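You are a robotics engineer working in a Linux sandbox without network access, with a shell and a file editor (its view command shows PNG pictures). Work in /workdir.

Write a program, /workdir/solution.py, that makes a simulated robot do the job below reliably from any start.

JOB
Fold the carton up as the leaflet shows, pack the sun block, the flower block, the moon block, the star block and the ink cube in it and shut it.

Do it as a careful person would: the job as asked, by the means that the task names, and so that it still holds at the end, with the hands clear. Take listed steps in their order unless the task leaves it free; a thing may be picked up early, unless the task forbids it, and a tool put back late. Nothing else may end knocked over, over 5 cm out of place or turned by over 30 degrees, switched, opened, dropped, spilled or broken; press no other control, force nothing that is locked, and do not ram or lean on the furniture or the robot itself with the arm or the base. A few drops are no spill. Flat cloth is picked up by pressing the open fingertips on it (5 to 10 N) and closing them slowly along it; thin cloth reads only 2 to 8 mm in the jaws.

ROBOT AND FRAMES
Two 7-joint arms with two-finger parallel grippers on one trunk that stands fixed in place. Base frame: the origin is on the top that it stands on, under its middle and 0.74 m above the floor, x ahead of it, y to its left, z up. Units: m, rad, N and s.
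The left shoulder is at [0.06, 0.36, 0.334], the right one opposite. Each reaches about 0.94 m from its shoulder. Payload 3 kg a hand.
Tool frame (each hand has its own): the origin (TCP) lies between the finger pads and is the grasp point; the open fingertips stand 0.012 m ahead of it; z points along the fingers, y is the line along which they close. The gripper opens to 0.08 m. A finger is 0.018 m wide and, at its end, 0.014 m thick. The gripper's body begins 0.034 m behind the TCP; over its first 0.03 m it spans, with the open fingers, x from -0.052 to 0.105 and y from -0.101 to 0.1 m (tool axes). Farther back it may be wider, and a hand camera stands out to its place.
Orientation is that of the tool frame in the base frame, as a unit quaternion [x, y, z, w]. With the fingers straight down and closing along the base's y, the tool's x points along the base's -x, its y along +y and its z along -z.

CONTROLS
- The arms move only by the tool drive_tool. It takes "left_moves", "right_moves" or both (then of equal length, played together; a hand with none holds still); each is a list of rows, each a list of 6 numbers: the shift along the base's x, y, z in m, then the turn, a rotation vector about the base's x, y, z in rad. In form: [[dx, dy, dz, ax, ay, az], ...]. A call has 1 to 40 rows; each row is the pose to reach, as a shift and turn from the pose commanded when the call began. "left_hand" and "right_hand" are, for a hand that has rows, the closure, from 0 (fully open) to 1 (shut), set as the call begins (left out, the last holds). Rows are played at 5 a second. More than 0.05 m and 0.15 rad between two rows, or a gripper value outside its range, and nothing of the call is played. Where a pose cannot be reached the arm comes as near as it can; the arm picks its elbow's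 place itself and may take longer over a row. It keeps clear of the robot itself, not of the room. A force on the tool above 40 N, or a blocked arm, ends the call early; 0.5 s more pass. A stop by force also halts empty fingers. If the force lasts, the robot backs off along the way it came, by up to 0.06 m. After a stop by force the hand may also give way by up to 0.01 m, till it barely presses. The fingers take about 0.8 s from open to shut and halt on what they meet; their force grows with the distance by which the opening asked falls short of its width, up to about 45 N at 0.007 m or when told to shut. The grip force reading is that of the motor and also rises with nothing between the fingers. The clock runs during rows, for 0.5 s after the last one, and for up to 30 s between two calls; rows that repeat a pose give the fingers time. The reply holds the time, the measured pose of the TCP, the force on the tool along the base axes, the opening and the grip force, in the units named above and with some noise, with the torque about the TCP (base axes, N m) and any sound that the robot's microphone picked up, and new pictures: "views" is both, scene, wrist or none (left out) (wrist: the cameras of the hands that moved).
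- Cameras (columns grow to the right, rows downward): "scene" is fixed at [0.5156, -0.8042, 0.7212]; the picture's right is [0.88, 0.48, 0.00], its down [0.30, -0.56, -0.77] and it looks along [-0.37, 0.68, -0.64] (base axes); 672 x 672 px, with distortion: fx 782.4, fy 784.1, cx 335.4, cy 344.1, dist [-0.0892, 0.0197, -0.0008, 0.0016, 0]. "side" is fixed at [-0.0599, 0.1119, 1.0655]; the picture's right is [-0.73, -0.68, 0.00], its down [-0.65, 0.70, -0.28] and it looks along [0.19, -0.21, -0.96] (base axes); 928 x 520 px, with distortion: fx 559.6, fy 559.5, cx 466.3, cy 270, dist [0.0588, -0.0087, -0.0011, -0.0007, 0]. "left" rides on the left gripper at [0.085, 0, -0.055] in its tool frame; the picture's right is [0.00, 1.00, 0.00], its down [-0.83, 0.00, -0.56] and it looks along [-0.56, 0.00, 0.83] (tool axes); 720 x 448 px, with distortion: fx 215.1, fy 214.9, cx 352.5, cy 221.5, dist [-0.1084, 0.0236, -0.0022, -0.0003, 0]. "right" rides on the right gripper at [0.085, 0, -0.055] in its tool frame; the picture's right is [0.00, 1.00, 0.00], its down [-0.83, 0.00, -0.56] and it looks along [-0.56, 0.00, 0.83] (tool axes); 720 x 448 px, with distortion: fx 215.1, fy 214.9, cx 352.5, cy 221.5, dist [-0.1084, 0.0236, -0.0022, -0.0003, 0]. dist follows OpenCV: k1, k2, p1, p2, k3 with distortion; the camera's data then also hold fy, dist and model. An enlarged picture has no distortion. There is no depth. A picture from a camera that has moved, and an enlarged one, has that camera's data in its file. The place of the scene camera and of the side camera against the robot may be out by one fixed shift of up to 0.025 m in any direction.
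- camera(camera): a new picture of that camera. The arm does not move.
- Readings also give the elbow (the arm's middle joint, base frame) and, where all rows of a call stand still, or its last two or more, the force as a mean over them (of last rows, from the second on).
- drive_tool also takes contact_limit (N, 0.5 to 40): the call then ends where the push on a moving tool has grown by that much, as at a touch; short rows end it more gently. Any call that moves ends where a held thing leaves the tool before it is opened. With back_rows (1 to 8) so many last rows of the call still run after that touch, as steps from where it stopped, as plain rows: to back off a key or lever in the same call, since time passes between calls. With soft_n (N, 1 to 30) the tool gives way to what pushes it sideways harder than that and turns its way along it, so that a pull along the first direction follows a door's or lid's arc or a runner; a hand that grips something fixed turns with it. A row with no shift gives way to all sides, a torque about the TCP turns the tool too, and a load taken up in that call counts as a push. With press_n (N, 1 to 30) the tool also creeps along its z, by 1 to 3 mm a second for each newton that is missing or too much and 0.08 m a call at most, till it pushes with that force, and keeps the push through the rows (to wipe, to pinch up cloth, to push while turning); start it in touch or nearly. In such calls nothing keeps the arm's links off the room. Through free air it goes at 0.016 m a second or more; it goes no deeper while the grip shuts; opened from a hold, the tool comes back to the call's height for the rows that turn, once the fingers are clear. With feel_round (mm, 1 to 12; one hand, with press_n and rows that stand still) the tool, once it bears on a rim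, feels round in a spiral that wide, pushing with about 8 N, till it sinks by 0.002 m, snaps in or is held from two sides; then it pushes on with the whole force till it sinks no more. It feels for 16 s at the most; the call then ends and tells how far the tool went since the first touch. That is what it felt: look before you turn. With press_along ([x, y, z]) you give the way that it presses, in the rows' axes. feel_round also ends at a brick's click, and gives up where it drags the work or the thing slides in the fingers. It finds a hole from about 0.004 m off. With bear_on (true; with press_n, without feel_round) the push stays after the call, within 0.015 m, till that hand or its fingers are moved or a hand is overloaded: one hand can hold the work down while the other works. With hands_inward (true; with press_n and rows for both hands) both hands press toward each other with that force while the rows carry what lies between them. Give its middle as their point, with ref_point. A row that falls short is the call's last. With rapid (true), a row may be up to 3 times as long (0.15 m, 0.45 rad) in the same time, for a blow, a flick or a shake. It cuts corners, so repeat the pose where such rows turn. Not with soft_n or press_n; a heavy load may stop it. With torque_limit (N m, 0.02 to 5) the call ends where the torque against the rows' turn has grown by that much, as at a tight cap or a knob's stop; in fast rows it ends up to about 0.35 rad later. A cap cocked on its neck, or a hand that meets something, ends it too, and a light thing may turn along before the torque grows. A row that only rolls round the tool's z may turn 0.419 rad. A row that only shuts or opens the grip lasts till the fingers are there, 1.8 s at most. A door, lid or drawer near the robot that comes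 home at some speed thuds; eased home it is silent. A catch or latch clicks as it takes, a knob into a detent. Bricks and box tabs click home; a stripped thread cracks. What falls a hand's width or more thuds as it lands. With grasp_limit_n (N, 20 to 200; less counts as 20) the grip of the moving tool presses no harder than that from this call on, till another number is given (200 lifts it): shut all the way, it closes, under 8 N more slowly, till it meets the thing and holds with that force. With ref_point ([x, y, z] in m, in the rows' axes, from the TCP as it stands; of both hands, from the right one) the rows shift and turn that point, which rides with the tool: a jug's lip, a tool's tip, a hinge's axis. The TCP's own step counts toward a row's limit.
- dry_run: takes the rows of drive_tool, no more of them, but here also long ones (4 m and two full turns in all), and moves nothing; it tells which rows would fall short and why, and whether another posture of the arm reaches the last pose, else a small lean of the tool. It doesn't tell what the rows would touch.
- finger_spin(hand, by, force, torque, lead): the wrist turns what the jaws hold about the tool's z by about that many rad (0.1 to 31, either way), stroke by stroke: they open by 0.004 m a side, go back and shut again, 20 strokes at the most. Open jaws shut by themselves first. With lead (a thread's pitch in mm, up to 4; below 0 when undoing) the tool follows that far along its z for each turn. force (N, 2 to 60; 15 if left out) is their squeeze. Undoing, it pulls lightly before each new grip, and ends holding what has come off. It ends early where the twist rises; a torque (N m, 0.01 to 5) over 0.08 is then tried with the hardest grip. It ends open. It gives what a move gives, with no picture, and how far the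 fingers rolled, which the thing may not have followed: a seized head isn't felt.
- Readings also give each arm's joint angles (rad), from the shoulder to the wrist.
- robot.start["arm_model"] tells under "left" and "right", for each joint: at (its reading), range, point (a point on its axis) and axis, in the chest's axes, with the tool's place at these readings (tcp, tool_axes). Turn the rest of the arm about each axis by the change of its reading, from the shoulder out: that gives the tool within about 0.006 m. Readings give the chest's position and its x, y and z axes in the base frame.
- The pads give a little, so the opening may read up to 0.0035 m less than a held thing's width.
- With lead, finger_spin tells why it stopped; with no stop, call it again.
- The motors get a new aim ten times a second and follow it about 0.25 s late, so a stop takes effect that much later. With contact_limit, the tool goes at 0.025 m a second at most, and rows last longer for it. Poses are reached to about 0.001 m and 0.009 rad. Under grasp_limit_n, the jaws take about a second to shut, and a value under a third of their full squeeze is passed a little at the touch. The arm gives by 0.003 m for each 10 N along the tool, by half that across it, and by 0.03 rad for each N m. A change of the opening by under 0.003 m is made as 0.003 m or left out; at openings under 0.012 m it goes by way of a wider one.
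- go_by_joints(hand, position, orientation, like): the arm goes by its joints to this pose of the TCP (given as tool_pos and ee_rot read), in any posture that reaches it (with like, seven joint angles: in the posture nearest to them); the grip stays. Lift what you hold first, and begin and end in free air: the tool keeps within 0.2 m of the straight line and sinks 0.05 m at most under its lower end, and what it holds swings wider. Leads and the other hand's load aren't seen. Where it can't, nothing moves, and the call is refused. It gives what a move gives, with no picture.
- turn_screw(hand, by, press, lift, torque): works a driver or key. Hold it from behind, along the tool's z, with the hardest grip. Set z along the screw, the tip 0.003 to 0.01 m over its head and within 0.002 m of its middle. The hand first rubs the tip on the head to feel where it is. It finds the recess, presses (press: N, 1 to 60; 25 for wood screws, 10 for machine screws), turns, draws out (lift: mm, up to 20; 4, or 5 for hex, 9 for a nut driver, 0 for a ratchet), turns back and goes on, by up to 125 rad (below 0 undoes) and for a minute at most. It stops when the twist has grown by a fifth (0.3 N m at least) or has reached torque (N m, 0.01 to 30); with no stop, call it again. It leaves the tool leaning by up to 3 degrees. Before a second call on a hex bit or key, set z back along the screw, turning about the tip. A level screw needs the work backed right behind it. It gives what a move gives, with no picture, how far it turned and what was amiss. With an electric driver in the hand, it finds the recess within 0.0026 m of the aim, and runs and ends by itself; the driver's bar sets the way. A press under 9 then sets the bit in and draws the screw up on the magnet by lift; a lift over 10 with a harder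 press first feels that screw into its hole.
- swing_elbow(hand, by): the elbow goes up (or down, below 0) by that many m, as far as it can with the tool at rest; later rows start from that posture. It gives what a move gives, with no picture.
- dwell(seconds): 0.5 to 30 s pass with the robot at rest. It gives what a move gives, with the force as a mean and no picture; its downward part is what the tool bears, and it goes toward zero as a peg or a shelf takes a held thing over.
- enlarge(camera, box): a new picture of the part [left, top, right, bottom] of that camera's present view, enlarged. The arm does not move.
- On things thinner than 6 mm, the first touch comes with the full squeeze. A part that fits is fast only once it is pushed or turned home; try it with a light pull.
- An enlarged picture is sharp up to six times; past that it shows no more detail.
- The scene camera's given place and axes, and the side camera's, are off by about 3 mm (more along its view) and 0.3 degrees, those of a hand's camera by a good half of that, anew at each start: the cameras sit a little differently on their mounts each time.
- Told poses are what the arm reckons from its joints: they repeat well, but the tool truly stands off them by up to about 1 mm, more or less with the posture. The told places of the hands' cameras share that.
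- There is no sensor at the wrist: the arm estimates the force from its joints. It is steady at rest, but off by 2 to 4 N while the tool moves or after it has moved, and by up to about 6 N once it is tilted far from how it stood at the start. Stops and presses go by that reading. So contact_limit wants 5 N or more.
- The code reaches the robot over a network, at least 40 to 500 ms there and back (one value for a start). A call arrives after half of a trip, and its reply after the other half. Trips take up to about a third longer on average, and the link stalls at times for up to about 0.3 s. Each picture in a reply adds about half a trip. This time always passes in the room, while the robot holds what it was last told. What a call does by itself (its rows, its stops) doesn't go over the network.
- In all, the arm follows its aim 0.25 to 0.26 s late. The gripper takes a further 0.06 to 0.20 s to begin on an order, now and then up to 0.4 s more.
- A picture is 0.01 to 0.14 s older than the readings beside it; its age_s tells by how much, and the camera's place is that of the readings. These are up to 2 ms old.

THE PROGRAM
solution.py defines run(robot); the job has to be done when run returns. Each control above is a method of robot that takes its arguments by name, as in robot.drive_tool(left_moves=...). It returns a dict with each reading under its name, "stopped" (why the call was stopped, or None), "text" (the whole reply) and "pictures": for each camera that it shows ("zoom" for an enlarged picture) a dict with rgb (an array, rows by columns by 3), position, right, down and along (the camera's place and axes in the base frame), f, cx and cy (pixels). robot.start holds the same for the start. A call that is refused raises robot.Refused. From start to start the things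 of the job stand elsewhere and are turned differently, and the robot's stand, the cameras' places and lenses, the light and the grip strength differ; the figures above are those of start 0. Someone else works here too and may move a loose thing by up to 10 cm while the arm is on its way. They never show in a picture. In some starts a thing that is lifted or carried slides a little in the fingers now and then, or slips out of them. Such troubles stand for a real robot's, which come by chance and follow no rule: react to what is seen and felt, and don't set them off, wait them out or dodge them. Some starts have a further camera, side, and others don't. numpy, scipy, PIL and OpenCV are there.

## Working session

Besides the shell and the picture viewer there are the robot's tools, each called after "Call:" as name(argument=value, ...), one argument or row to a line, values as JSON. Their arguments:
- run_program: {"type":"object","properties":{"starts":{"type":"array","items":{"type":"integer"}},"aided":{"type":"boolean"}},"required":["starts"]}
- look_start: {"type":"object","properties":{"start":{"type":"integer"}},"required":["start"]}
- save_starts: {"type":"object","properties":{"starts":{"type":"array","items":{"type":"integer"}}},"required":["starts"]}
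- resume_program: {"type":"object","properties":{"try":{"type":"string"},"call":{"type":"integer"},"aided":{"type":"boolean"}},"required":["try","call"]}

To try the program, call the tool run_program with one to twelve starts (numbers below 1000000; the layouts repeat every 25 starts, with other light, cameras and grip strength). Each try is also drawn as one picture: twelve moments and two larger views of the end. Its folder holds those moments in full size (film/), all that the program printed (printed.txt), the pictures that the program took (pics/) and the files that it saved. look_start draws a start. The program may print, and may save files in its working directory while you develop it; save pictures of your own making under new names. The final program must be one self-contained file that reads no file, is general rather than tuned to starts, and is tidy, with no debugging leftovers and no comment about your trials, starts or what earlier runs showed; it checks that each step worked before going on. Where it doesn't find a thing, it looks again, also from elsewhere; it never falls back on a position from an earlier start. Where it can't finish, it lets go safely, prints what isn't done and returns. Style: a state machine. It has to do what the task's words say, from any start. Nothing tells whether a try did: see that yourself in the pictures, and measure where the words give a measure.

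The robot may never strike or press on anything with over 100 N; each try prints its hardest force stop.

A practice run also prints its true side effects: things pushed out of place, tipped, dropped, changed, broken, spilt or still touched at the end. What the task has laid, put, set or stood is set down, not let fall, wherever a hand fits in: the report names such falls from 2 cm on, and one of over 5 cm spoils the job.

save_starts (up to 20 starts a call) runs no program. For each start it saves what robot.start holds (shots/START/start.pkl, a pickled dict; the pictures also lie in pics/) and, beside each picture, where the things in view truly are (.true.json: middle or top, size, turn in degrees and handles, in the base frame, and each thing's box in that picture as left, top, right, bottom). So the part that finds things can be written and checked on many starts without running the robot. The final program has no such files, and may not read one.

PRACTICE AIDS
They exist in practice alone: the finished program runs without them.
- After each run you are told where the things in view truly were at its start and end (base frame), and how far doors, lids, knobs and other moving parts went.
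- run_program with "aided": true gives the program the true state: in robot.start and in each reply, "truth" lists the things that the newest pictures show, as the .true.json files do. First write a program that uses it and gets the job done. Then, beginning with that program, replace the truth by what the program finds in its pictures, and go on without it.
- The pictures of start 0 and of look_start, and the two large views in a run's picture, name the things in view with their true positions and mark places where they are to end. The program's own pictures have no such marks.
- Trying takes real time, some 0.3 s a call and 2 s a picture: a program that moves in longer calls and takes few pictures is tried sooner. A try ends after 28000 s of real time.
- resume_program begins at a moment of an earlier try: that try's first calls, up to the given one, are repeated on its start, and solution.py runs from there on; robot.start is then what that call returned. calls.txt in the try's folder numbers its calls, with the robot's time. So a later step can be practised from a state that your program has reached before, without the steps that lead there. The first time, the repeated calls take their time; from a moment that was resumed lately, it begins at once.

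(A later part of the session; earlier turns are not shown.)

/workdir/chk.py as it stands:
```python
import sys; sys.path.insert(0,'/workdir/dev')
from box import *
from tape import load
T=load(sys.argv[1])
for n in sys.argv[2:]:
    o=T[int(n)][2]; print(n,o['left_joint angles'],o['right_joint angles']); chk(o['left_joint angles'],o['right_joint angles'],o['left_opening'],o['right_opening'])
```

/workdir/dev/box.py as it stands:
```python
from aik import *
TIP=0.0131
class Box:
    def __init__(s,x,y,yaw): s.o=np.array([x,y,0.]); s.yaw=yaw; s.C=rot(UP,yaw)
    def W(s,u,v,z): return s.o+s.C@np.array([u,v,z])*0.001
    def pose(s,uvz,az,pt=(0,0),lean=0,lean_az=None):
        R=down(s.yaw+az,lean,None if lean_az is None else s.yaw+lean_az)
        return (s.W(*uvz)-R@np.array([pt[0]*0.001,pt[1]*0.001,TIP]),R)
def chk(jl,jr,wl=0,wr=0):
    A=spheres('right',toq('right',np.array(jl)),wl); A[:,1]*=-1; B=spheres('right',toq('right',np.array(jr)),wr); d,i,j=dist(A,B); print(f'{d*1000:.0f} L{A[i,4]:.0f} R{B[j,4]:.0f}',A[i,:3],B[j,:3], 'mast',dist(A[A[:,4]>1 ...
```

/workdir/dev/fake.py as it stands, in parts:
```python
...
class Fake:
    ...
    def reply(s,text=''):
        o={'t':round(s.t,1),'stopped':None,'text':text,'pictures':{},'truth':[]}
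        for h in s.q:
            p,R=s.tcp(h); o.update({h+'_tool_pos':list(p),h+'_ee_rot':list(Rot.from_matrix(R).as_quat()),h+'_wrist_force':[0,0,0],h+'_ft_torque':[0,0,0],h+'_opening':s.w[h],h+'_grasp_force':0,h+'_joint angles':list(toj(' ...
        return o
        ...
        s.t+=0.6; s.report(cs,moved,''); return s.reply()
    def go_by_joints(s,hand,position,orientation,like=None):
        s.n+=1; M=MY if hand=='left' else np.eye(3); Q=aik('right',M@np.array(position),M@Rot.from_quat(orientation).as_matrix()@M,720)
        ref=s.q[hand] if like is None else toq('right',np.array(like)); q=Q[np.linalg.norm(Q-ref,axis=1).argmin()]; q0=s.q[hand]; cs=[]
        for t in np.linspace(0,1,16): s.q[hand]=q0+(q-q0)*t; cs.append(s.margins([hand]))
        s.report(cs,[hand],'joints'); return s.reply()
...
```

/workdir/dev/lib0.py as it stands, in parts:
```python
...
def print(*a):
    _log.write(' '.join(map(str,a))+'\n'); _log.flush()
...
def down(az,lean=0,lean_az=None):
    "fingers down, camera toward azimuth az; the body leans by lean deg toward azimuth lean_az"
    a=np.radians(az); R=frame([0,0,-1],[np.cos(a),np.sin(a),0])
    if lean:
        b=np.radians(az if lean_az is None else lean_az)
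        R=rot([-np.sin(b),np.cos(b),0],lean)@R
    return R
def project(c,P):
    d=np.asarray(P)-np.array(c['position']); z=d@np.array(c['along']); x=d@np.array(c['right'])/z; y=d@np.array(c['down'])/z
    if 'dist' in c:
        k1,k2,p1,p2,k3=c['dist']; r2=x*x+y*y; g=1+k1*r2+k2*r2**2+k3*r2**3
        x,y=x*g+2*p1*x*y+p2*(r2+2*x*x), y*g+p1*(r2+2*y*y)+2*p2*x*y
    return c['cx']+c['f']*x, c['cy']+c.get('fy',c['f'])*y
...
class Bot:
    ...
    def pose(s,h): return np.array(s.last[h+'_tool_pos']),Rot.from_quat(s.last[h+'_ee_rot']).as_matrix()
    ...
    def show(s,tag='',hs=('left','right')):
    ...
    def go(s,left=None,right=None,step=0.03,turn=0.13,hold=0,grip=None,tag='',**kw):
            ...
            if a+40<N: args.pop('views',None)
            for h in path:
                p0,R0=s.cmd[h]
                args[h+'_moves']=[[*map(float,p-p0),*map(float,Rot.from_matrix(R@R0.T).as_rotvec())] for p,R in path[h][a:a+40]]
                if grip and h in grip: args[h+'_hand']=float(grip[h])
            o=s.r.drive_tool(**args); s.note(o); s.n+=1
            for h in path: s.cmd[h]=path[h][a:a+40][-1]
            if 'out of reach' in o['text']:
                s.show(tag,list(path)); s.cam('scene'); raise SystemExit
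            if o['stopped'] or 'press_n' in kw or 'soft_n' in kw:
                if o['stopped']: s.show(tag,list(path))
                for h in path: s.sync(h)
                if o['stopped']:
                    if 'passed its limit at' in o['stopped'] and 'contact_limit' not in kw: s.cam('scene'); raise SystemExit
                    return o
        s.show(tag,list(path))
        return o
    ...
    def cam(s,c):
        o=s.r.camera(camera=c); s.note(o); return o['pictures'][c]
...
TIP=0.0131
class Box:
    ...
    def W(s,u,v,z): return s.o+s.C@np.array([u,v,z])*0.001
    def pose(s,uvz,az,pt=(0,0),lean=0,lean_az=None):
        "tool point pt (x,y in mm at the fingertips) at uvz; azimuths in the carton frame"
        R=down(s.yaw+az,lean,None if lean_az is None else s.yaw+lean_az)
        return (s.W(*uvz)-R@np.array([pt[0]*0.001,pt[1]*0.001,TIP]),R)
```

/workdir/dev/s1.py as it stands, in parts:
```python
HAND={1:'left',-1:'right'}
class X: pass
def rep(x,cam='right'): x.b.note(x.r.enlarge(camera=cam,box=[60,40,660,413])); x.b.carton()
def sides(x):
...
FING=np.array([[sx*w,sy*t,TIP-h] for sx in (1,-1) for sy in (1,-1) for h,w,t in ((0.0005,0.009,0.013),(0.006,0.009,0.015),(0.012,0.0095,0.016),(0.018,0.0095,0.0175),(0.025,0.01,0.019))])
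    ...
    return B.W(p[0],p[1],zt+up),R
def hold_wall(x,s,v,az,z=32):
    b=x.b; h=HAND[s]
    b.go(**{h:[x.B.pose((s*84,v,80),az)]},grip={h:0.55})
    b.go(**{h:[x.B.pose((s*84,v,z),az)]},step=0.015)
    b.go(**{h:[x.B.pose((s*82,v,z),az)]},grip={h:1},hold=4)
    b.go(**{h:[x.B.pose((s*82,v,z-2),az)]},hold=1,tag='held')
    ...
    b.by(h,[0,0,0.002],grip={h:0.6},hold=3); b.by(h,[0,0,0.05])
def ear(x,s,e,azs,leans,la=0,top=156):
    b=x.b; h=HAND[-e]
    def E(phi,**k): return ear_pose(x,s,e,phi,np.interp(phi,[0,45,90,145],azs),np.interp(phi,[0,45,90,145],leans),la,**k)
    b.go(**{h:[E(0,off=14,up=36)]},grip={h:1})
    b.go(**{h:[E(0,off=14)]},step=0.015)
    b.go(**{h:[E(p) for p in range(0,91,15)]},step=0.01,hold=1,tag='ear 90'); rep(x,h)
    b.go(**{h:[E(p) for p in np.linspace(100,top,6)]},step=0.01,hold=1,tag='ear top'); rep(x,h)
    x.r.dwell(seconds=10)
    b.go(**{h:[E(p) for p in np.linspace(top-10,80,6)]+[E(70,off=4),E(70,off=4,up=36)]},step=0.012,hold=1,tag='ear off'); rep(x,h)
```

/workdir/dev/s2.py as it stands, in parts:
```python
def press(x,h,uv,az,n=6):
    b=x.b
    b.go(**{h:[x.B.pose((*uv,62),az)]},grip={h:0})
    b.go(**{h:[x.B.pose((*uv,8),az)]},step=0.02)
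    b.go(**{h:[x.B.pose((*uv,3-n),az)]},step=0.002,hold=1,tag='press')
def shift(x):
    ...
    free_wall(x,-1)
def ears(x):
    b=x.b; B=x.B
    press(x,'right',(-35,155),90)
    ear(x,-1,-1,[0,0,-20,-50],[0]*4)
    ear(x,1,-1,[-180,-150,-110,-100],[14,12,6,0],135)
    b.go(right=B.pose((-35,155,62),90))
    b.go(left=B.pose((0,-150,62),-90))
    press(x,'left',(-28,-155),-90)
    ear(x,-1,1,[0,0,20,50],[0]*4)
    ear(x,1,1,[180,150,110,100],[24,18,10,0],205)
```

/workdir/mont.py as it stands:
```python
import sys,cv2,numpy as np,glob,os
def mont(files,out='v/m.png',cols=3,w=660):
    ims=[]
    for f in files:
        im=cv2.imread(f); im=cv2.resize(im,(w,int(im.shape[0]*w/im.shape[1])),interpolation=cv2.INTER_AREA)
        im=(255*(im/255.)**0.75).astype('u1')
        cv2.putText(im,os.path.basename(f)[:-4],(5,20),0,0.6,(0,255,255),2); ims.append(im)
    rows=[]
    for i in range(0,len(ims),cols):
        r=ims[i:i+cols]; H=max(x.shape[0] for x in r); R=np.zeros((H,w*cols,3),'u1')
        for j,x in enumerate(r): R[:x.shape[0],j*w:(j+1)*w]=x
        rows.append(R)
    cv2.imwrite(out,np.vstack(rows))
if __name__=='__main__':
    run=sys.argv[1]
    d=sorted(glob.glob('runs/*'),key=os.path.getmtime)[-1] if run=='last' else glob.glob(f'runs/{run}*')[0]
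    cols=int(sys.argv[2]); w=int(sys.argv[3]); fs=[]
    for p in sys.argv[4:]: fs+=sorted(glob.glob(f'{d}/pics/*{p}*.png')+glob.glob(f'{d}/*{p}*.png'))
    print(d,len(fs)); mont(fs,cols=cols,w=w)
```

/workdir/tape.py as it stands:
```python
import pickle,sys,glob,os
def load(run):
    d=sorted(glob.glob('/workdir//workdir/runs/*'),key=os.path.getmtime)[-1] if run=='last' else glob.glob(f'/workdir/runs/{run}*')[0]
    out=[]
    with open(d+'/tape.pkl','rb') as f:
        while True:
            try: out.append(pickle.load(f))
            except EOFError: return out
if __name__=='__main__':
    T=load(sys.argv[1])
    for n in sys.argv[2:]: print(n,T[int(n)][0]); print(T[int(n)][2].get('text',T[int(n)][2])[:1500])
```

Call:
resume_program(
  try="032_start20",
  call=25,
  aided=true,
)

```text
start 20: the program ran to its end; ended at 137 s after 30 calls; force stops 1, the hardest at 40 N; side effects: order tray was pushed out of place; gift box lid is still touched; gift box left dust is still touched; gift box right front ear is still touched; picture: runs/035_start20/film.png
truly, at the start (base frame, m): carton middle [0.244, -0.093, 0.002], turned -165.0 degrees; sun block middle [0.041, 0.163, 0.014], turned -95.0 degrees; carton inside top [0.245, -0.095, 0.003], turned -165.0 degrees; flower block middle [0.102, 0.158, 0.014], turned -95.0 degrees; moon block middle [0.223, 0.149, 0.014], turned -95.0 degrees; star block middle [0.284, 0.144, 0.014], turned -95.0 degrees; ink cube middle [0.162, 0.153, 0.014], turned -95.0 degrees; box folding leaflet middle [0.515, -0.046, 0.133], turned -88.0 degrees; yellow t-shirt middle [0.481, 0.35, 0.036], its own corners (two of the hem, then the upper outer ends) [[0.402, 0.345, 0.005], [0.474, 0.353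, 0.005], [0.53, 0.251, 0.005], [0.426, 0.426, 0.005]], the middle of its top edge [0.565, 0.327, 0.009], 20% lying open; blue basket middle [0.478, 0.34, 0.04], turned -90.0 degrees; carton left side middle [0.347, -0.066, 0.002], turned to -0.0 degrees (shut 90.0, open 0.0); carton left front ear middle [0.322, 0.028, 0.002], turned to -0.0 degrees (shut 90.0, open 0.0); carton left back ear middle [0.371, -0.159, 0.002], turned to 0.0 degrees (shut 90.0, open 0.0); order tray middle [0.162, 0.153, 0.005], turned -5.0 degrees
truly, at the end (base frame, m): carton middle [0.297, -0.037, 0.002], turned 175.0 degrees; sun block middle [0.038, 0.21, 0.014], turned -90.0 degrees; carton inside top [0.297, -0.038, 0.003], turned 175.0 degrees; flower block middle [0.099, 0.21, 0.014], turned -90.0 degrees; moon block middle [0.221, 0.21, 0.014], turned -90.0 degrees; star block middle [0.282, 0.21, 0.014], turned -90.0 degrees; ink cube middle [0.16, 0.21, 0.014], turned -90.0 degrees; carton right front ear middle [0.233, 0.066, 0.025], turned to 13.6 degrees (shut 90.0, open 0.0); carton back wall middle [0.29, -0.133, 0.002], turned to -0.4 degrees (shut 90.0, open 0.0); carton lid middle [0.282, -0.223, 0.002], turned to 0.3 degrees (shut 90.0, open 0.0); carton left back ear middle [0.378, -0.139, 0.025], turned to -1.0 degrees (shut 90.0, open 0.0); carton left lid wing middle [0.377, -0.234, 0.002], turned to 0.6 degrees (shut 90.0, open 0.0); carton front wall middle [0.305, 0.059, 0.002], turned to 0.2 degrees (shut 90.0, open 0.0); carton wall top middle [0.308, 0.087, 0.002], turned to 0.0 degrees (shut 90.0, open 0.0); carton inner wall middle [0.31, 0.114, 0.002], turned to 1.0 degrees (shut 90.0, open 0.0); carton right side middle [0.218, -0.03, 0.026], turned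 to 94.6 degrees (shut 90.0, open 0.0)
truly, parts that move: carton left side turns from 90 (shut) to 0 (open) degrees: -0 at the start, -0 to 91.8 on the way, 74.4 at the end; carton left front ear turns from 90 (shut) to 0 (open) degrees: -0 at the start, -1 to 148.4 on the way, 88.4 at the end; carton left back ear turns from 90 (shut) to 0 (open) degrees: 0 at the start, -1 to 0 on the way, -1 at the end; carton right side turns from 90 (shut) to 0 (open) degrees: 80.1 at the start, 79.8 to 94.8 on the way, 94.6 at the end; carton right back ear turns from 90 (shut) to 0 (open) degrees: -1.2 at the start, -1.2 to -1.2 on the way, -1.2 at the end; carton right front ear turns from 90 (shut) to 0 (open) degrees: -1.2 at the start, -1.2 to 13.6 on the way, 13.6 at the end; carton back wall turns from 90 (shut) to 0 (open) degrees: -0 at the start, -0.4 to 0.1 on the way, -0.4 at the end; carton front wall turns from 90 (shut) to 0 (open) degrees: 0 at the start, 0 to 0.2 on the way, 0.2 at the end
```

```bash
cd /workdir; cat > lg <<'E'
#!/bin/bash
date; f=$(ls -td /workdir/runs/*|head -1); echo $f
if grep -q '=== live' $f/log.txt; then sed -n '/=== live/,$p' $f/log.txt; else cat $f/log.txt; fi | awk '/^\[\] #[0-9]+ t=[0-9.]+ $/{skip=1;next} /^   [lr] p=/{if(skip&&$0!~/q=/)next; printf " %s",$0;next} {skip=0; printf "\n%s",$0}' | sed 's/   */ /g' | cut -c1-260 | tail -${1:-200}
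E
./lg
```

```text
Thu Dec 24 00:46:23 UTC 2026
/workdir/runs/035_start20

=== live from here
 carton [0.241, -0.135, 0.002] -180.0 0 {'ls': 81.5, 'lfe': -1.0, 'lbe': -1.0, 'rs': 80.1, 'rbe': -1.2, 'rfe': -1.2}
[tray] #30 t=81.3 r p=180 164 15 e=-0.3 -0.9 -0.7 F=0 -0 0 op=80
[held] #35 t=89.9 r p=321 -155 45 e=-0.6 -0.3 2.2 F=-1 -3 11 op=2
[shifted] #36 t=93.4 r p=356 -40 46 e=-0.8 -0.2 -0.4 F=1 -2 -0 op=2
 carton [0.274, -0.02, 0.002] -180.0 0 {'ls': 89.6, 'lfe': -1.0, 'lbe': -1.0, 'rs': 79.8}
[press] #42 t=101.1 r p=310 -175 15 e=0.2 -0.3 5.3 F=0 -2 20 op=79
[ear 90] #45 t=108.5 l p=314 69 43 e=0.1 0.2 0.0 F=-1 2 0 op=0
 carton [0.275, -0.019, 0.002] -180.0 0 {'ls': 91.7, 'lfe': 83.5, 'lbe': -1.0}
[ear top] #47 t=111.3 l p=320 9 42 e=0.0 0.0 -0.3 F=-2 -0 0 op=0
 carton [0.275, -0.019, 0.002] -180.0 0 {'ls': 77.4, 'lfe': 148.4, 'lbe': -1.0}
[ear off] #50 t=125.8 l p=332 83 78 e=0.3 0.0 -0.8 F=2 -0 -1 op=0
 carton [0.275, -0.019, 0.002] -180.0 0 {'ls': 74.4, 'lfe': 88.4, 'lbe': -1.0}
[ear 90] #54 t=136.3 STOP stopped in row 15 (right hand): the force on the tool passed its limit at 40 N (the readings are from after th l p=219 75 44 e=-2.0 10.0 -0.7 F=-0 0 -0 op=0
```

```bash
cd /workdir; python3 - <<'E'
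import sys; sys.path.insert(0,'dev')
from box import *
from tape import load
T=load('035'); ims=[]
for n in (25,37,46):
    o=T[n][2]; c=o['pictures']['zoom']; im=cv2.imdecode(np.frombuffer(c['rgb'],'u1'),1)[...,::-1]
    R=np.c_[-0.83*np.array(c['down'])-0.56*np.array(c['along']),c['right'],-0.56*np.array(c['down'])+0.83*np.array(c['along'])]
    p=np.array(c['position'])-R@[0.085,0,-0.055]
    Y,Z=np.meshgrid(np.arange(-60,60,0.2),np.arange(-45,25,0.2)); P=p+np.stack([0*Y+9,Y,Z],-1)*0.001@R.T
    u,v,_=project(c,P); r=cv2.remap(im,u.astype('f4'),v.astype('f4'),cv2.INTER_CUBIC); r=(255*(r/255.)**0.6).astype('u1')
    for y in range(-60,60,10): cv2.line(r,((y+60)*5,0),((y+60)*5,8),(0,255,255)); cv2.putText(r,str(y),((y+60)*5-8,20),0,0.35,(0,255,255))
    for z in range(-40,25,10): cv2.line(r,(0,(z+45)*5),(600,(z+45)*5),(0,160,160)); cv2.putText(r,str(z),(0,(z+45)*5-2),0,0.35,(0,255,255))
    ims.append(r)
cv2.imwrite('v/m.png',np.hstack(ims))
E
```

```text
(no output)
```

View /workdir/v/m.png

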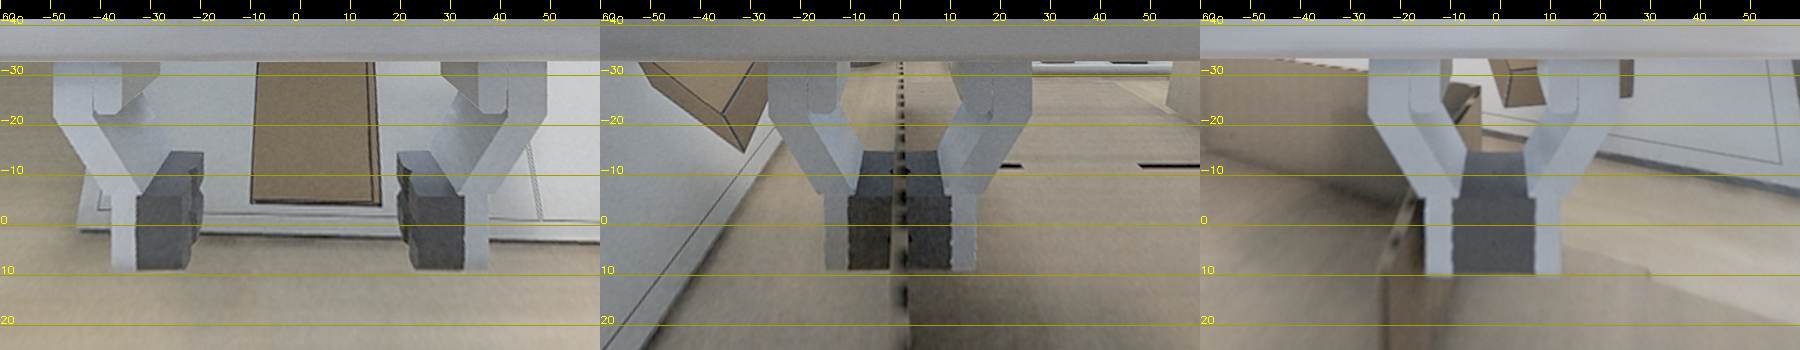

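```bash
cd /workdir; python3 - <<'E'
s=open('dev/s1.py').read()
i=s.index('FING=');j=s.index('def hold_wall');k=s.index('def ear(')
new='''FING=np.array([[sx*w,sy*t,TIP-h] for sx in (1,-1) for sy in (1,-1) for h,w,t in ((0.0005,0.0093,0.013),(0.016,0.0095,0.014),(0.021,0.01,0.018),(0.026,0.0103,0.022),(0.031,0.0107,0.0255))])
def ear_pose(x,s,e,phi,r=40,z=20,off=0,up=0):
    B=x.B; a=np.radians(phi); d=np.array([-s*np.sin(a),e*np.cos(a),0]); n=np.array([s*np.cos(a),e*np.sin(a),0])
    az=e*s*(phi if s>0 else min(phi,70))
    along=np.interp(phi,[0,45,90],[(12,6,0),(20,14,4)][e>0]) if s>0 else 0
    L=4*n-along*d
    R=down(B.yaw+az,np.linalg.norm(L),B.yaw+np.degrees(np.arctan2(L[1],L[0])))
    Q=FING@R.T@B.C*1000; zt=z-Q[:,2].min(); Q[:,2]+=zt
    k=Q[Q[:,2]<50]; w=np.exp(-(k@n)/1.5); c=(k*w[:,None]).sum(0)/w.sum()
    p=np.array([s*82,e*68,0])+(r-c@d)*d+(1.5+off-(k@n).min())*n
    return B.W(p[0],p[1],zt+up),R
'''
s=s[:i]+new+s[j:k]+'''def ear(x,s,e,top=156,log=False):
    b=x.b; h=HAND[-e]
    def E(phi,**k): return ear_pose(x,s,e,phi,**k)
    b.go(**{h:[E(0,off=14,up=42)]},grip={h:1})
    b.go(**{h:[E(0,off=14)]},step=0.015)
    for a,c in ((0,45),(45,90),(90,125),(125,top)) if log else ((0,top),):
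        b.go(**{h:[E(p) for p in np.linspace(a,c,2+int(c-a)//12)]},step=0.01,hold=1,tag=f'ear {c}'); rep(x,h)
    x.r.dwell(seconds=10)
    if log: b.go(**{h:[E(p) for p in np.linspace(top-10,120,3)]},step=0.012,hold=1,tag='ear 120'); rep(x,h)
    b.go(**{h:[E(p) for p in np.linspace(120 if log else top-10,80,6)]+[E(75,off=4),E(75,off=4,up=46)]},step=0.012,hold=1,tag='ear off'); rep(x,h)
'''
open('dev/s1.py','w').write(s)
s=open('dev/s2.py').read()
s=s[:s.index('def ears')]+'''def ears(x):
    b=x.b; B=x.B
    press(x,'right',(-35,155),90)
    ear(x,-1,-1,log=True)
    ear(x,1,-1,log=True)
    b.go(right=B.pose((-35,155,62),90))
    press(x,'left',(-28,-155),-90)
    ear(x,-1,1)
    ear(x,1,1)
'''
open('dev/s2.py','w').write(s)
E
./fk e17 035 42
```

```text
73  r=[310,-175,80] q=[-0.2,-0.0,0.9,3.0,0.1,0.2,-1.0] | r lim 14J4@2/3
77  r=[382,-128,80] q=[-0.0,0.2,0.6,2.7,-0.2,0.4,0.7] | r lim 20J4@0/13
79  r=[320,-64,39] q=[1.0,0.3,-0.1,2.7,-0.0,0.0,2.1] | r lim -14J7@22/24
82  r=[311,-118,84] q=[0.3,0.0,0.5,2.9,0.2,0.2,1.8] | r lim -7J7@0/12
84  r=[167,-138,84] q=[0.5,-0.1,0.7,3.0,-0.2,0.6,1.4] | r lim 12J4@9/10
85  r=[167,-138,42] q=[0.4,0.1,0.7,2.9,-0.7,0.5,1.8] | r lim 16J4@0/3
89  r=[233,-116,86] q=[0.3,-0.1,0.5,3.0,-0.9,0.1,0.4] | r lim 5J4@16/18

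end
```

```bash
cd /workdir; sed -i 's/min(phi,70)/min(phi,70 if e<0 else 50)/; s/(20,14,4)/(23,17,10)/; s/up=46/up=42/' dev/s1.py; ./fk e17 035 42
```

```text
73  r=[310,-175,80] q=[-0.2,-0.0,0.9,3.0,0.1,0.2,-1.0] | r lim 14J4@2/3
77  r=[382,-128,80] q=[-0.0,0.2,0.6,2.7,-0.2,0.4,0.7] | r lim 20J4@0/13
84  r=[167,-139,84] q=[0.4,-0.1,0.9,3.0,-0.1,0.6,1.4] | r lim 21J4@6/8

end
```

Call:
resume_program(
  try="035_start20",
  call=42,
  aided=true,
)

```text
start 20: the program ran to its end; ended at 196 s after 44 calls; force stops 1, the hardest at 40 N; side effects: order tray was pushed out of place; gift box inner is still touched; gift box right back ear is still touched; picture: runs/036_start20/film.png
truly, at the start (base frame, m): carton middle [0.244, -0.093, 0.002], turned -165.0 degrees; sun block middle [0.041, 0.163, 0.014], turned -95.0 degrees; carton inside top [0.245, -0.095, 0.003], turned -165.0 degrees; flower block middle [0.102, 0.158, 0.014], turned -95.0 degrees; moon block middle [0.223, 0.149, 0.014], turned -95.0 degrees; star block middle [0.284, 0.144, 0.014], turned -95.0 degrees; ink cube middle [0.162, 0.153, 0.014], turned -95.0 degrees; box folding leaflet middle [0.515, -0.046, 0.133], turned -88.0 degrees; yellow t-shirt middle [0.481, 0.35, 0.036], its own corners (two of the hem, then the upper outer ends) [[0.402, 0.345, 0.005], [0.474, 0.353, 0.005], [0.53, 0.251, 0.005], [0.426, 0.426, 0.005]], the middle of its top edge [0.565, 0.327, 0.009], 20% lying open; blue basket middle [0.478, 0.34, 0.04], turned -90.0 degrees; carton left side middle [0.347, -0.066, 0.002], turned to -0.0 degrees (shut 90.0, open 0.0); carton left front ear middle [0.322, 0.028, 0.002], turned to -0.0 degrees (shut 90.0, open 0.0); carton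 left back ear middle [0.371, -0.159, 0.002], turned to 0.0 degrees (shut 90.0, open 0.0); order tray middle [0.162, 0.153, 0.005], turned -5.0 degrees
truly, at the end (base frame, m): carton middle [0.275, -0.019, 0.002], turned -180.0 degrees; sun block middle [0.038, 0.21, 0.014], turned -90.0 degrees; carton inside top [0.275, -0.021, 0.003], turned -180.0 degrees; flower block middle [0.099, 0.21, 0.014], turned -90.0 degrees; moon block middle [0.221, 0.21, 0.014], turned -90.0 degrees; star block middle [0.282, 0.21, 0.014], turned -90.0 degrees; ink cube middle [0.16, 0.21, 0.014], turned -90.0 degrees; carton inner wall middle [0.275, 0.133, 0.002], turned to 0.2 degrees (shut 90.0, open 0.0); carton right back ear middle [0.185, -0.115, 0.024], turned to 1.0 degrees (shut 90.0, open 0.0); carton wall top middle [0.275, 0.105, 0.002], turned to -0.2 degrees (shut 90.0, open 0.0); carton front wall middle [0.275, 0.077, 0.002], turned to 0.0 degrees (shut 90.0, open 0.0); carton right lid wing middle [0.18, -0.21, 0.002], turned to 0.2 degrees (shut 90.0, open 0.0); carton left front ear middle [0.333, 0.051, 0.032], turned to 86.5 degrees (shut 90.0, open 0.0); carton back wall middle [0.276, -0.115, 0.002], turned to 0.0 degrees (shut 90.0, open 0.0); carton right side middle [0.185, -0.019, 0.024], turned to 68.2 degrees (shut 90.0, open 0.0); carton right front ear middle [0.212, 0.049, 0.035], turned to 89.7 degrees (shut 90.0, open 0.0)
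truly, parts that move: carton left side turns from 90 (shut) to 0 (open) degrees: -0 at the start, -0 to 90.3 on the way, 77.5 at the end; carton left front ear turns from 90 (shut) to 0 (open) degrees: -0 at the start, -1 to 145.7 on the way, 86.5 at the end; carton left back ear turns from 90 (shut) to 0 (open) degrees: 0 at the start, -1 to 140.5 on the way, 83.2 at the end; carton right side turns from 90 (shut) to 0 (open) degrees: 80.1 at the start, 68.2 to 87.5 on the way, 68.2 at the end; carton right back ear turns from 90 (shut) to 0 (open) degrees: -1.2 at the start, -1.2 to 1 on the way, 1 at the end; carton right front ear turns from 90 (shut) to 0 (open) degrees: -1.2 at the start, -1.2 to 150.7 on the way, 89.7 at the end; carton back wall turns from 90 (shut) to 0 (open) degrees: -0 at the start, -0.2 to 0.1 on the way, 0 at the end; carton front wall turns from 90 (shut) to 0 (open) degrees: 0 at the start, 0 to 0.1 on the way, 0 at the end
```

```bash
cd /workdir; ./lg
```

```text
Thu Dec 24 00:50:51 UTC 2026
/workdir/runs/036_start20

=== live from here
[press] #42 t=101.1 r p=310 -175 15 e=0.2 -0.3 5.3 F=0 -2 20 op=79
[ear 45] #45 t=107.8 l p=337 84 34 e=0.2 -0.1 0.3 F=1 0 -1 op=0
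 carton [0.275, -0.019, 0.002] -180.0 0 {'ls': 88.0, 'lfe': 43.8, 'lbe': -1.0}
[ear 90] #47 t=110.4 l p=302 66 33 e=-0.1 -0.1 -0.4 F=0 1 -1 op=0
 carton [0.275, -0.019, 0.002] -180.0 0 {'ls': 90.3, 'lfe': 88.7, 'lbe': -1.0}
[ear 125] #49 t=112.3 l p=307 42 34 e=-0.1 -0.5 0.0 F=-1 1 -1 op=0
 carton [0.275, -0.019, 0.002] -180.0 0 {'ls': 88.2, 'lfe': 122.3, 'lbe': -1.0}
[ear 156] #51 t=114.1 l p=321 24 34 e=0.2 0.0 0.2 F=-1 0 -1 op=0
 carton [0.275, -0.019, 0.002] -180.0 0 {'ls': 79.3, 'lfe': 145.6, 'lbe': -1.0}
[ear 120] #54 t=126.4 l p=306 46 34 e=0.4 -0.1 -0.1 F=1 -1 -0 op=0
 carton [0.275, -0.019, 0.002] -180.0 0 {'ls': 77.3, 'lfe': 114.2, 'lbe': -1.0}
[ear off] #56 t=129.6 l p=312 77 75 e=0.4 -0.4 -0.1 F=0 -2 -2 op=0
 carton [0.275, -0.019, 0.002] -180.0 0 {'ls': 77.3, 'lfe': 86.6, 'lbe': -1.0}
[ear 45] #60 t=136.6 l p=215 87 34 e=-0.6 -0.0 -0.1 F=-2 0 -1 op=0
 carton [0.275, -0.019, 0.002] -180.0 0 {'lbe': -1.0, 'rs': 87.5, 'rfe': 46.1}
[ear 90] #62 t=139.5 l p=233 60 33 e=-0.4 0.1 0.2 F=-0 1 -1 op=0
 carton [0.275, -0.019, 0.002] -180.0 0 {'lbe': -1.0, 'rs': 81.4, 'rfe': 89.7}
[ear 125] #64 t=141.9 l p=233 34 33 e=0.3 -0.1 -0.1 F=1 -0 -0 op=0
 carton [0.275, -0.019, 0.002] -180.0 0 {'lfe': 86.6, 'lbe': -1.0, 'rs': 78.4, 'rfe': 122.8}
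[ear 156] #66 t=144.4 l p=220 16 33 e=0.3 -0.3 -0.2 F=2 1 -0 op=0
 carton [0.275, -0.019, 0.002] -180.0 0 {'lfe': 86.6, 'lbe': -1.0, 'rs': 70.7, 'rfe': 150.7}
[ear 120] #69 t=157.2 l p=234 38 33 e=0.3 -0.5 -0.2 F=1 -1 -0 op=0
 carton [0.275, -0.019, 0.002] -180.0 0 {'lfe': 86.6, 'lbe': -0.9, 'rs': 70.7, 'rfe': 117.8}
[ear off] #71 t=161.5 l p=228 74 75 e=0.4 0.5 -0.6 F=0 -1 -2 op=0
 carton [0.275, -0.019, 0.002] -180.0 0 {'lbe': -0.9, 'rs': 70.7, 'rfe': 89.7}
[press] #76 t=167.8 l p=303 134 16 e=0.3 -0.5 5.8 F=-2 3 19 op=80
[ear 156] #79 t=177.5 r p=317 -59 34 e=0.1 -0.8 0.2 F=0 -2 0 op=0
 carton [0.275, -0.02, 0.002] -180.0 0 {'ls': 78.4, 'lfe': 86.6, 'lbe': 140.5, 'rs': 70.7, 'rfe': 89.7}
[ear off] #82 t=191.6 r p=311 -124 76 e=0.1 -0.1 -0.0 F=1 -1 -0 op=0
 carton [0.275, -0.02, 0.002] -180.0 0 {'ls': 77.5, 'lfe': 86.6, 'lbe': 83.2, 'rfe': 89.7}
[] #85 t=195.3 STOP stopped in row 3 (right hand): the force on the tool passed its limit at 40 N (the readings are from after the r p=167 -138 51 e=-0.2 0.3 13.5 F=-1 -5 4 op=2
```

```bash
cd /workdir; python3 - <<'E'
s=open('dev/s1.py').read()
s=s.replace("def ear(x,s,e,top=156,log=False):","def ear(x,s,e,top=156,log=False,off=14):").replace("E(0,off=14,up=42)","E(0,off=off,up=42)").replace("E(0,off=14)","E(0,off=off)")
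open('dev/s1.py','w').write(s)
s=open('dev/s2.py').read()
s=s.replace("    ear(x,1,1)\n","""    ear(x,1,1,off=26)
    b.go(right=[B.pose((116,40,62),10,(0,0),20,270),B.pose((116,40,36),10,(0,0),20,270),B.pose((90,40,36),0,(0,0),20,270),B.pose((104,40,36),0,(0,0),20,270),B.pose((104,40,62),0,(0,0),20,270)],step=0.012,tag='near wall'); rep(x)
    b.go(left=B.pose((-40,-170,62),-90))
""")
open('dev/s2.py','w').write(s)
E
cat > dev/s3.py <<'E'
def front1(x):
    b=x.b; B=x.B
    def G(z,u=-82): return B.pose((u,42,z),90,(0,0),20,90)
    b.go(right=[B.pose((0,42,70),50,(0,0),10,270),G(66,-86)],grip={'right':0.55})
    b.go(right=[G(32,-86)],step=0.015); b.go(right=[G(32)],grip={'right':1},hold=4)
    L=103.6
    def F(th,pre,lam,h=12):
        t=np.radians(th); l=np.radians(lam)
        return B.pose((-55,-72.4-L*np.cos(t)-1.5*np.sin(t)+h*np.sin(l)+pre,1.5+L*np.sin(t)-h*np.cos(l)),-90,(-9.5,0),lam,-90)
    b.go(left=F(9,-14,15),right=G(46),grip={'left':1},step=0.01,hold=1,tag='lifted'); rep(x,'left')
    b.go(left=F(9,3.5,15),step=0.003,hold=1,tag='seat'); rep(x,'left')
    b.go(left=[F(13,4,15),F(18,4,15)],right=[G(38),G(29.5)],step=0.003,hold=1,tag='18'); rep(x,'left')
    b.go(left=[F(t,3,15) for t in (25,32,40)],step=0.006,hold=1,tag='40'); rep(x,'left')
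    b.go(left=[F(50,2,12),F(60,2,8),F(70,1,5),F(80,1,3),F(90,0,3)],step=0.008,hold=1,tag='90'); rep(x,'left')
    def T(ps,r=42):
        a=np.radians(ps); return B.pose((-45,-72.4+r*np.sin(a)-1.5*np.cos(a),50+r*np.cos(a)+1.5*np.sin(a)),-90,(-9.5,0),3+ps/6,-90)
    for ps in (15,30,60,90):
        b.go(left=[T(ps-10),T(ps)],step=0.006,hold=1,tag=f'top {ps}'); rep(x,'left'); b.show('',['right'])
    x.r.dwell(seconds=5)
    b.go(left=[T(p) for p in (70,50,30,10)]+[F(t,-3,10) for t in (80,65,50)],step=0.012,hold=1,tag='off'); rep(x,'left')
E
cat > dev/e17.py <<'E'
def run(robot):
    x=X(); x.r=robot; b=x.b=Bot(robot)
    sides(x); shift(x); ears(x); front1(x)
    b.cam('scene')
E
./fk e17 036 83
```

```text
84  r=[155,-138,79] q=[0.6,-0.1,0.7,3.0,-0.2,0.6,1.5] | r lim 19J4@5/8
91  r=[171,-56,74] q=[0.6,0.1,0.6,2.7,-0.3,0.7,1.5] | r mast -2@16/20
95  r=[361,-67,44] q=[-0.1,0.5,0.6,2.7,-0.4,-0.1,-0.7] | r leaf 15@2/3
96  r=[357,-67,44] q=[-0.1,0.5,0.6,2.7,-0.4,-0.2,-0.7] | r leaf 18@0/5
97  l=[331,178,22] q=[-0.2,0.4,0.6,2.9,-0.0,-0.2,-1.2] r=[357,-67,58] q=[-0.2,0.4,0.7,2.7,-0.5,-0.1,-0.7] | r leaf 19@0/8
101  l=[331,157,38] q=[-0.3,0.4,0.7,2.9,-0.0,-0.2,-1.1] r=[357,-67,42] q=[-0.0,0.5,0.6,2.7,-0.4,-0.2,-0.7] | r leaf 17@6/8

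end
```

```bash
cd /workdir; python3 - <<'E'
s=open('dev/s2.py').read()
s=s.replace("B.pose((116,40,62),10,(0,0),20,270),B.pose((116,40,36),10,(0,0),20,270),B.pose((90,40,36),0,(0,0),20,270),B.pose((104,40,36),0,(0,0),20,270),B.pose((104,40,62),0,(0,0),20,270)","*[B.pose((u,50,z),170,(0,0),15,270) for u,z in ((116,64),(116,38),(91,38),(104,38),(104,64))]")
open('dev/s2.py','w').write(s)
s=open('dev/s3.py').read()
s=s.replace("B.pose((0,42,70),50,(0,0),10,270)","B.pose((0,42,70),120,(0,0),10,270)").replace("    L=103.6\n","    L=103.6; B=x.B=Box(0.262,-0.03,180)\n")
open('dev/s3.py','w').write(s)
E
./fk e17 036 83
```

```text
84  r=[155,-138,79] q=[0.6,-0.1,0.7,3.0,-0.2,0.6,1.5] | r lim 19J4@5/8
91  r=[171,-67,76] q=[0.7,0.1,0.6,2.8,-0.2,0.5,-1.5] | r lim 11J4@4/25
95  r=[361,-67,44] q=[-0.1,0.5,0.9,2.7,0.7,-0.1,-1.7] | r leaf 15@2/3
96  r=[357,-67,44] q=[-0.1,0.5,0.9,2.7,0.7,-0.1,-1.7] | r leaf 18@0/5
97  l=[318,168,22] q=[-0.2,0.4,0.6,3.0,-0.0,-0.3,-1.2] r=[344,-77,58] q=[-0.2,0.4,1.0,2.8,0.8,-0.1,-1.6] | r leaf 21@0/8

end
```

Call:
resume_program(
  try="036_start20",
  call=83,
  aided=true,
)

```text
start 20: the program ran to its end; ended at 245 s after 23 calls; force stops 1, the hardest at 40 N; side effects: order tray was pushed out of place; gift box inner is still touched; gift box left side is still touched; picture: runs/037_start20/film.png
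truly, at the start (base frame, m): carton middle [0.244, -0.093, 0.002], turned -165.0 degrees; sun block middle [0.041, 0.163, 0.014], turned -95.0 degrees; carton inside top [0.245, -0.095, 0.003], turned -165.0 degrees; flower block middle [0.102, 0.158, 0.014], turned -95.0 degrees; moon block middle [0.223, 0.149, 0.014], turned -95.0 degrees; star block middle [0.284, 0.144, 0.014], turned -95.0 degrees; ink cube middle [0.162, 0.153, 0.014], turned -95.0 degrees; box folding leaflet middle [0.515, -0.046, 0.133], turned -88.0 degrees; yellow t-shirt middle [0.481, 0.35, 0.036], its own corners (two of the hem, then the upper outer ends) [[0.402, 0.345, 0.005], [0.474, 0.353, 0.005], [0.53, 0.251, 0.005], [0.426, 0.426, 0.005]], the middle of its top edge [0.565, 0.327, 0.009], 20% lying open; blue basket middle [0.478, 0.34, 0.04], turned -90.0 degrees; carton left side middle [0.347, -0.066, 0.002], turned to -0.0 degrees (shut 90.0, open 0.0); carton left front ear middle [0.322, 0.028, 0.002], turned to -0.0 degrees (shut 90.0, open 0.0); carton left back ear middle [0.371, -0.159, 0.002], turned to 0.0 degrees (shut 90.0, open 0.0); order tray middle [0.162, 0.153, 0.005], turned -5.0 degrees
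truly, at the end (base frame, m): carton middle [0.261, -0.031, 0.002], turned -179.0 degrees; sun block middle [0.038, 0.21, 0.014], turned -89.0 degrees; carton inside top [0.261, -0.032, 0.003], turned -179.0 degrees; flower block middle [0.099, 0.211, 0.014], turned -89.0 degrees; moon block middle [0.221, 0.213, 0.014], turned -89.0 degrees; star block middle [0.282, 0.213, 0.014], turned -89.0 degrees; ink cube middle [0.16, 0.211, 0.014], turned -89.0 degrees; carton left back ear middle [0.316, -0.102, 0.026], turned to 83.1 degrees (shut 90.0, open 0.0); carton left side middle [0.343, -0.03, 0.026], turned to 89.9 degrees (shut 90.0, open 0.0); carton inner wall middle [0.26, 0.057, 0.079], turned to 5.4 degrees (shut 90.0, open 0.0); carton wall top middle [0.26, 0.056, 0.052], turned to 11.1 degrees (shut 90.0, open 0.0); carton left front ear middle [0.313, 0.039, 0.026], turned to 88.6 degrees (shut 90.0, open 0.0); carton front wall middle [0.26, 0.048, 0.025], turned to 72.6 degrees (shut 90.0, open 0.0); carton back wall middle [0.262, -0.127, 0.002], turned to 0.2 degrees (shut 90.0, open 0.0); carton right front ear middle [0.204, 0.037, 0.031], turned to 89.4 degrees (shut 90.0, open 0.0); carton right back ear middle [0.203, -0.099, 0.03], turned to 89.8 degrees (shut 90.0, open 0.0)
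truly, parts that move: carton left side turns from 90 (shut) to 0 (open) degrees: -0 at the start, -0 to 90.3 on the way, 89.9 at the end; carton left front ear turns from 90 (shut) to 0 (open) degrees: -0 at the start, -1 to 145.7 on the way, 88.6 at the end; carton left back ear turns from 90 (shut) to 0 (open) degrees: 0 at the start, -1 to 140.5 on the way, 83.1 at the end; carton lid turns from 90 (shut) to 0 (open) degrees: 0.1 at the start, 0 to 0.1 on the way, 0 at the end; carton back wall turns from 90 (shut) to 0 (open) degrees: -0.1 at the start, -0.3 to 0.2 on the way, 0.2 at the end; carton left lid wing turns from 90 (shut) to 0 (open) degrees: 0.1 at the start, 0.1 to 0.2 on the way, 0.2 at the end; carton lid flap turns from 90 (shut) to 0 (open) degrees: 0 at the start, 0 to 0 on the way, 0 at the end; carton right lid wing turns from 90 (shut) to 0 (open) degrees: 0.2 at the start, 0.2 to 0.2 on the way, 0.2 at the end
```

```bash
cd /workdir; ./lg
```

```text
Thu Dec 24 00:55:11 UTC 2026
/workdir/runs/037_start20

=== live from here
 carton [0.275, -0.02, 0.002] -180.0 0 {'ls': 77.5, 'lfe': 86.6, 'lbe': 83.2, 'rfe': 89.7}
[ear 156] #86 t=202.8 r p=223 -51 35 e=-0.0 -0.9 -0.4 F=0 0 1 op=0
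 carton [0.276, -0.02, 0.002] -180.0 0 {'lfe': 86.5, 'lbe': 83.2, 'rs': 71.9, 'rbe': 151.2, 'rfe': 89.7}
[ear off] #89 t=217.9 r p=234 -116 77 e=0.3 -0.7 -0.5 F=-1 -1 -1 op=0
 carton [0.276, -0.02, 0.002] -180.0 0 {'lfe': 86.5, 'lbe': 83.2, 'rs': 72.0, 'rbe': 90.1}
[near wall] #91 t=223.8 r p=171 -67 76 e=-0.3 -0.7 -0.4 F=1 -2 1 op=0
 carton [0.276, -0.02, 0.002] -180.0 0 {'lfe': 86.5, 'rs': 80.6, 'rbe': 90.1, 'rfe': 89.6}
[lifted] #97 t=233.5 l p=317 168 16 e=-0.4 -0.1 0.1 F=-0 -1 -1 op=0 r p=344 -77 58 e=-0.4 -0.1 -0.2 F=-0 0 0 op=2
 carton [0.261, -0.029, 0.009] -180.0 4 {'ls': 85.8, 'lfe': 86.5, 'lbe': 83.1, 'rbe': 89.9}
[seat] #99 t=235.8 l p=317 153 16 e=0.2 2.4 -0.6 F=-1 10 -0 op=0
 carton [0.262, -0.033, 0.009] -180.0 4 {'ls': 85.7, 'lfe': 86.5, 'lbe': 83.1, 'rbe': 89.9, 'fw': 1.0}
[18] #101 t=238.2 l p=317 150 32 e=-0.0 2.8 -0.1 F=-1 8 -0 op=0 r p=345 -80 44 e=0.7 -3.6 2.6 F=-2 -11 7 op=2
 carton [0.262, -0.033, 0.002] -180.0 0 {'ls': 90.1, 'lfe': 86.5, 'lbe': 83.1, 'rbe': 89.9, 'fw': 5.7, 'wt': 10.2, 'iw': 9.6}
[40] #103 t=241.0 l p=317 130 66 e=0.3 0.8 -0.6 F=-1 2 -1 op=0
 carton [0.262, -0.031, 0.002] -180.0 0 {'ls': 90.0, 'lfe': 86.5, 'lbe': 83.1, 'rbe': 89.9, 'fw': 24.5, 'wt': 17.9, 'iw': 11.6}
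[90] #105 t=244.6 STOP stopped in row 14 (right hand): the force on the tool passed its limit at 40 N (the readings are from after th l p=317 69 104 e=-0.3 15.4 -1.3 F=-0 0 -1 op=0
```

```bash
cd /workdir; python3 chk.py 037 103 105; python3 tape.py 037 105 | cut -c1-420; ls runs/037*/pics; python3 mont.py 037 2 800 '[0-9]_scene' 'film/11' >/dev/null; python3 - <<'E'
import glob
from mont import mont
p=sorted(glob.glob('runs/037*/pics/*.png')); mont(p[-3:],cols=3,w=660)
E
```

```text
103 [-0.379, 0.264, 0.883, 2.951, -0.25, -0.103, -0.85] [-0.164, 0.49, 0.911, 2.758, 0.628, -0.183, -1.562]
137 L8 R8 [0.322 0.107 0.129] [ 0.339 -0.061  0.109] mast 0.181
105 [-0.438, 0.124, 1.204, 2.777, -0.269, 0.298, -0.552] [-0.166, 0.496, 0.915, 2.756, 0.625, -0.187, -1.562]
68 L7 R5 [0.317 0.076 0.251] [ 0.255 -0.074  0.266] mast 0.157
105 drive_tool
t: 244.6
left_tool_pos: [0.3167, 0.0688, 0.1044]
left_ee_rot: [0.706, 0.707, -0.018, 0.016]
left_wrist_force: [-0.1, 0.0, -1.0]
left_ft_torque: [0.01, 0.04, 0.2]
left_opening: 0.0
left_grasp_force: 33.7
left_joint angles: [-0.438, 0.124, 1.204, 2.777, -0.269, 0.298, -0.552]
left_elbow: [0.1548, 0.3191, 0.644]
right_tool_pos: [0.3438, -0.0774, 0.0438]
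right_ee_rot: [0.698, -0.694, -0.123, -0.123]
right_wrist_force: [0.2, 0.9, -0.4]
right_ft_torque: [-0.19, 0.11, 0.0]
right_opening: 0.0024
right_grasp_force: 44.1
right_joint angles: [-0.166, 0.496, 0.915, 2.756, 0.625, -0.187, -1.562]
right_elbow: [0.2629, -0.3278, 0.588]
left joints allow a turn about the tool's z of: [3.665, -2.793]
chest position: [0.0001, 0.0, 0.334]
chest axes: [[1.0, 0.0, -0.0002], [0.0, 1.0, 0.0002], [0.0002, -0.0002, 1.0]]
stops so far: 1, the hardest at 40 N
stopped in row 14 (right hand): the force on the tool passed its limit at 40 N (the readings are from after the stop); the commanded pose is now the measured one
112_zoom.json
112_zoom.png
117_zoom.json
117_zoom.png
121_zoom.json
121_zoom.png
123_zoom.json
123_zoom.png
130_zoom.json
130_zoom.png
132_zoom.json
132_zoom.png
135_zoom.json
135_zoom.png
137_zoom.json
137_zoom.png
139_scene.json
139_scene.png
```

View /workdir/v/m.png

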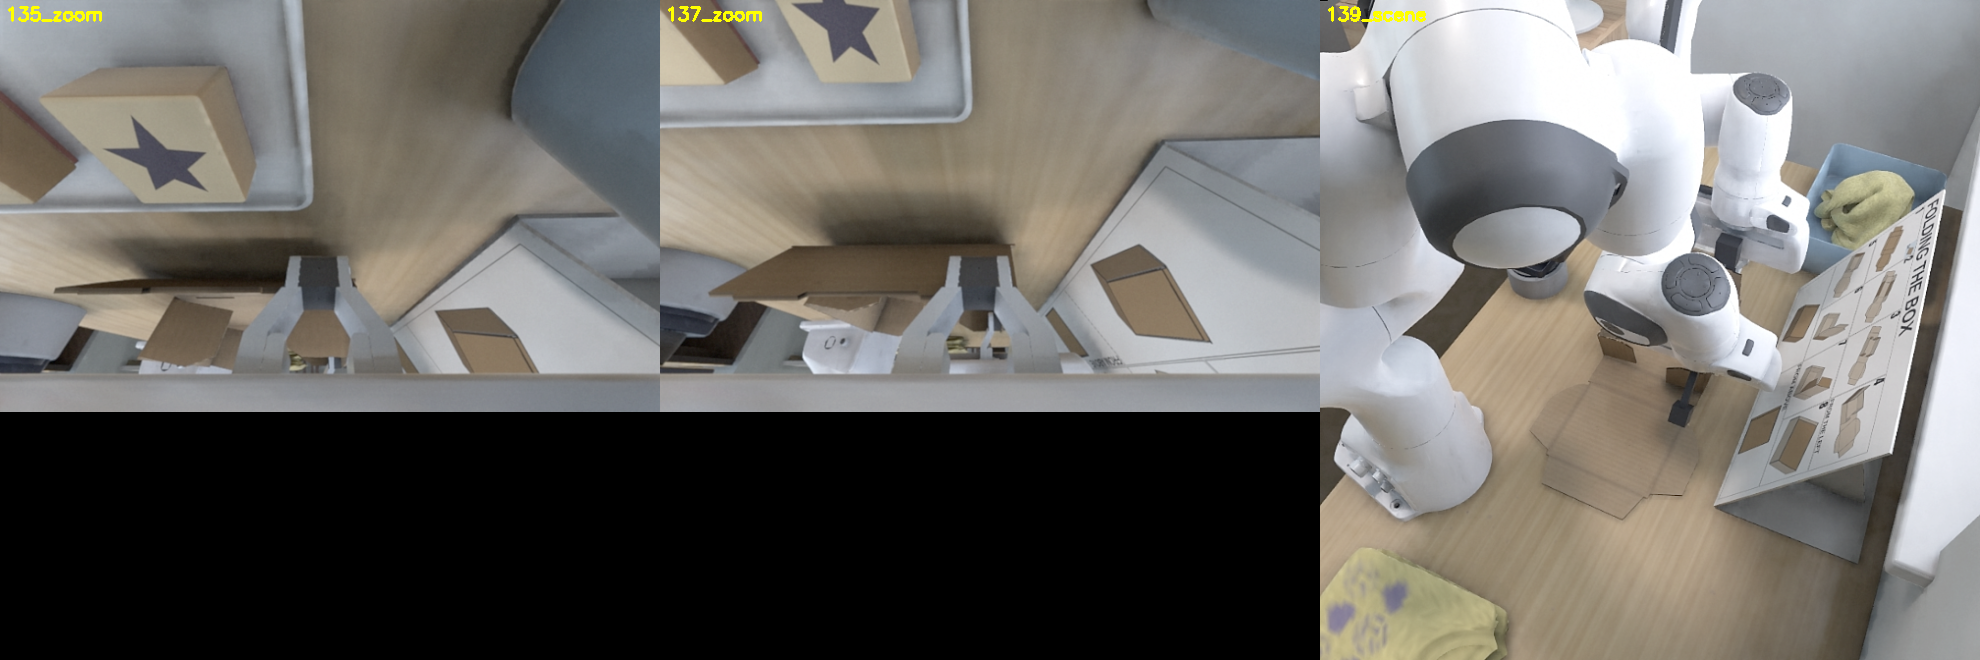

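```bash
cd /workdir; python3 - <<'E'
s=open('dev/lib0.py').read()
s=s.replace("        s.show(tag,list(path))\n        return o\n    def by","        s.show(tag,('left','right') if getattr(s,'both',0) else list(path))\n        return o\n    def by")
open('dev/lib0.py','w').write(s)
s=open('dev/s3.py').read()
s=s.replace("""    b.go(left=[F(50,2,12),F(60,2,8),F(70,1,5),F(80,1,3),F(90,0,3)],step=0.008,hold=1,tag='90'); rep(x,'left')
""","""    b.both=1
    for a in ((50,2,12),(60,2,8),(70,1,5),(75,1,4),(80,1,3),(85,1,3),(90,0,3)):
        b.go(left=F(*a),step=0.006,hold=1,tag=str(a[0])); print(b.last['right_ft_torque'])
        if a[0] in (70,80,90): rep(x,'left')
""").replace("; b.show('',['right'])","")
open('dev/s3.py','w').write(s)
E
./mk e17 037 104
```

```text
ok ('/workdir/runs/037_start20/tape.pkl',104)
```

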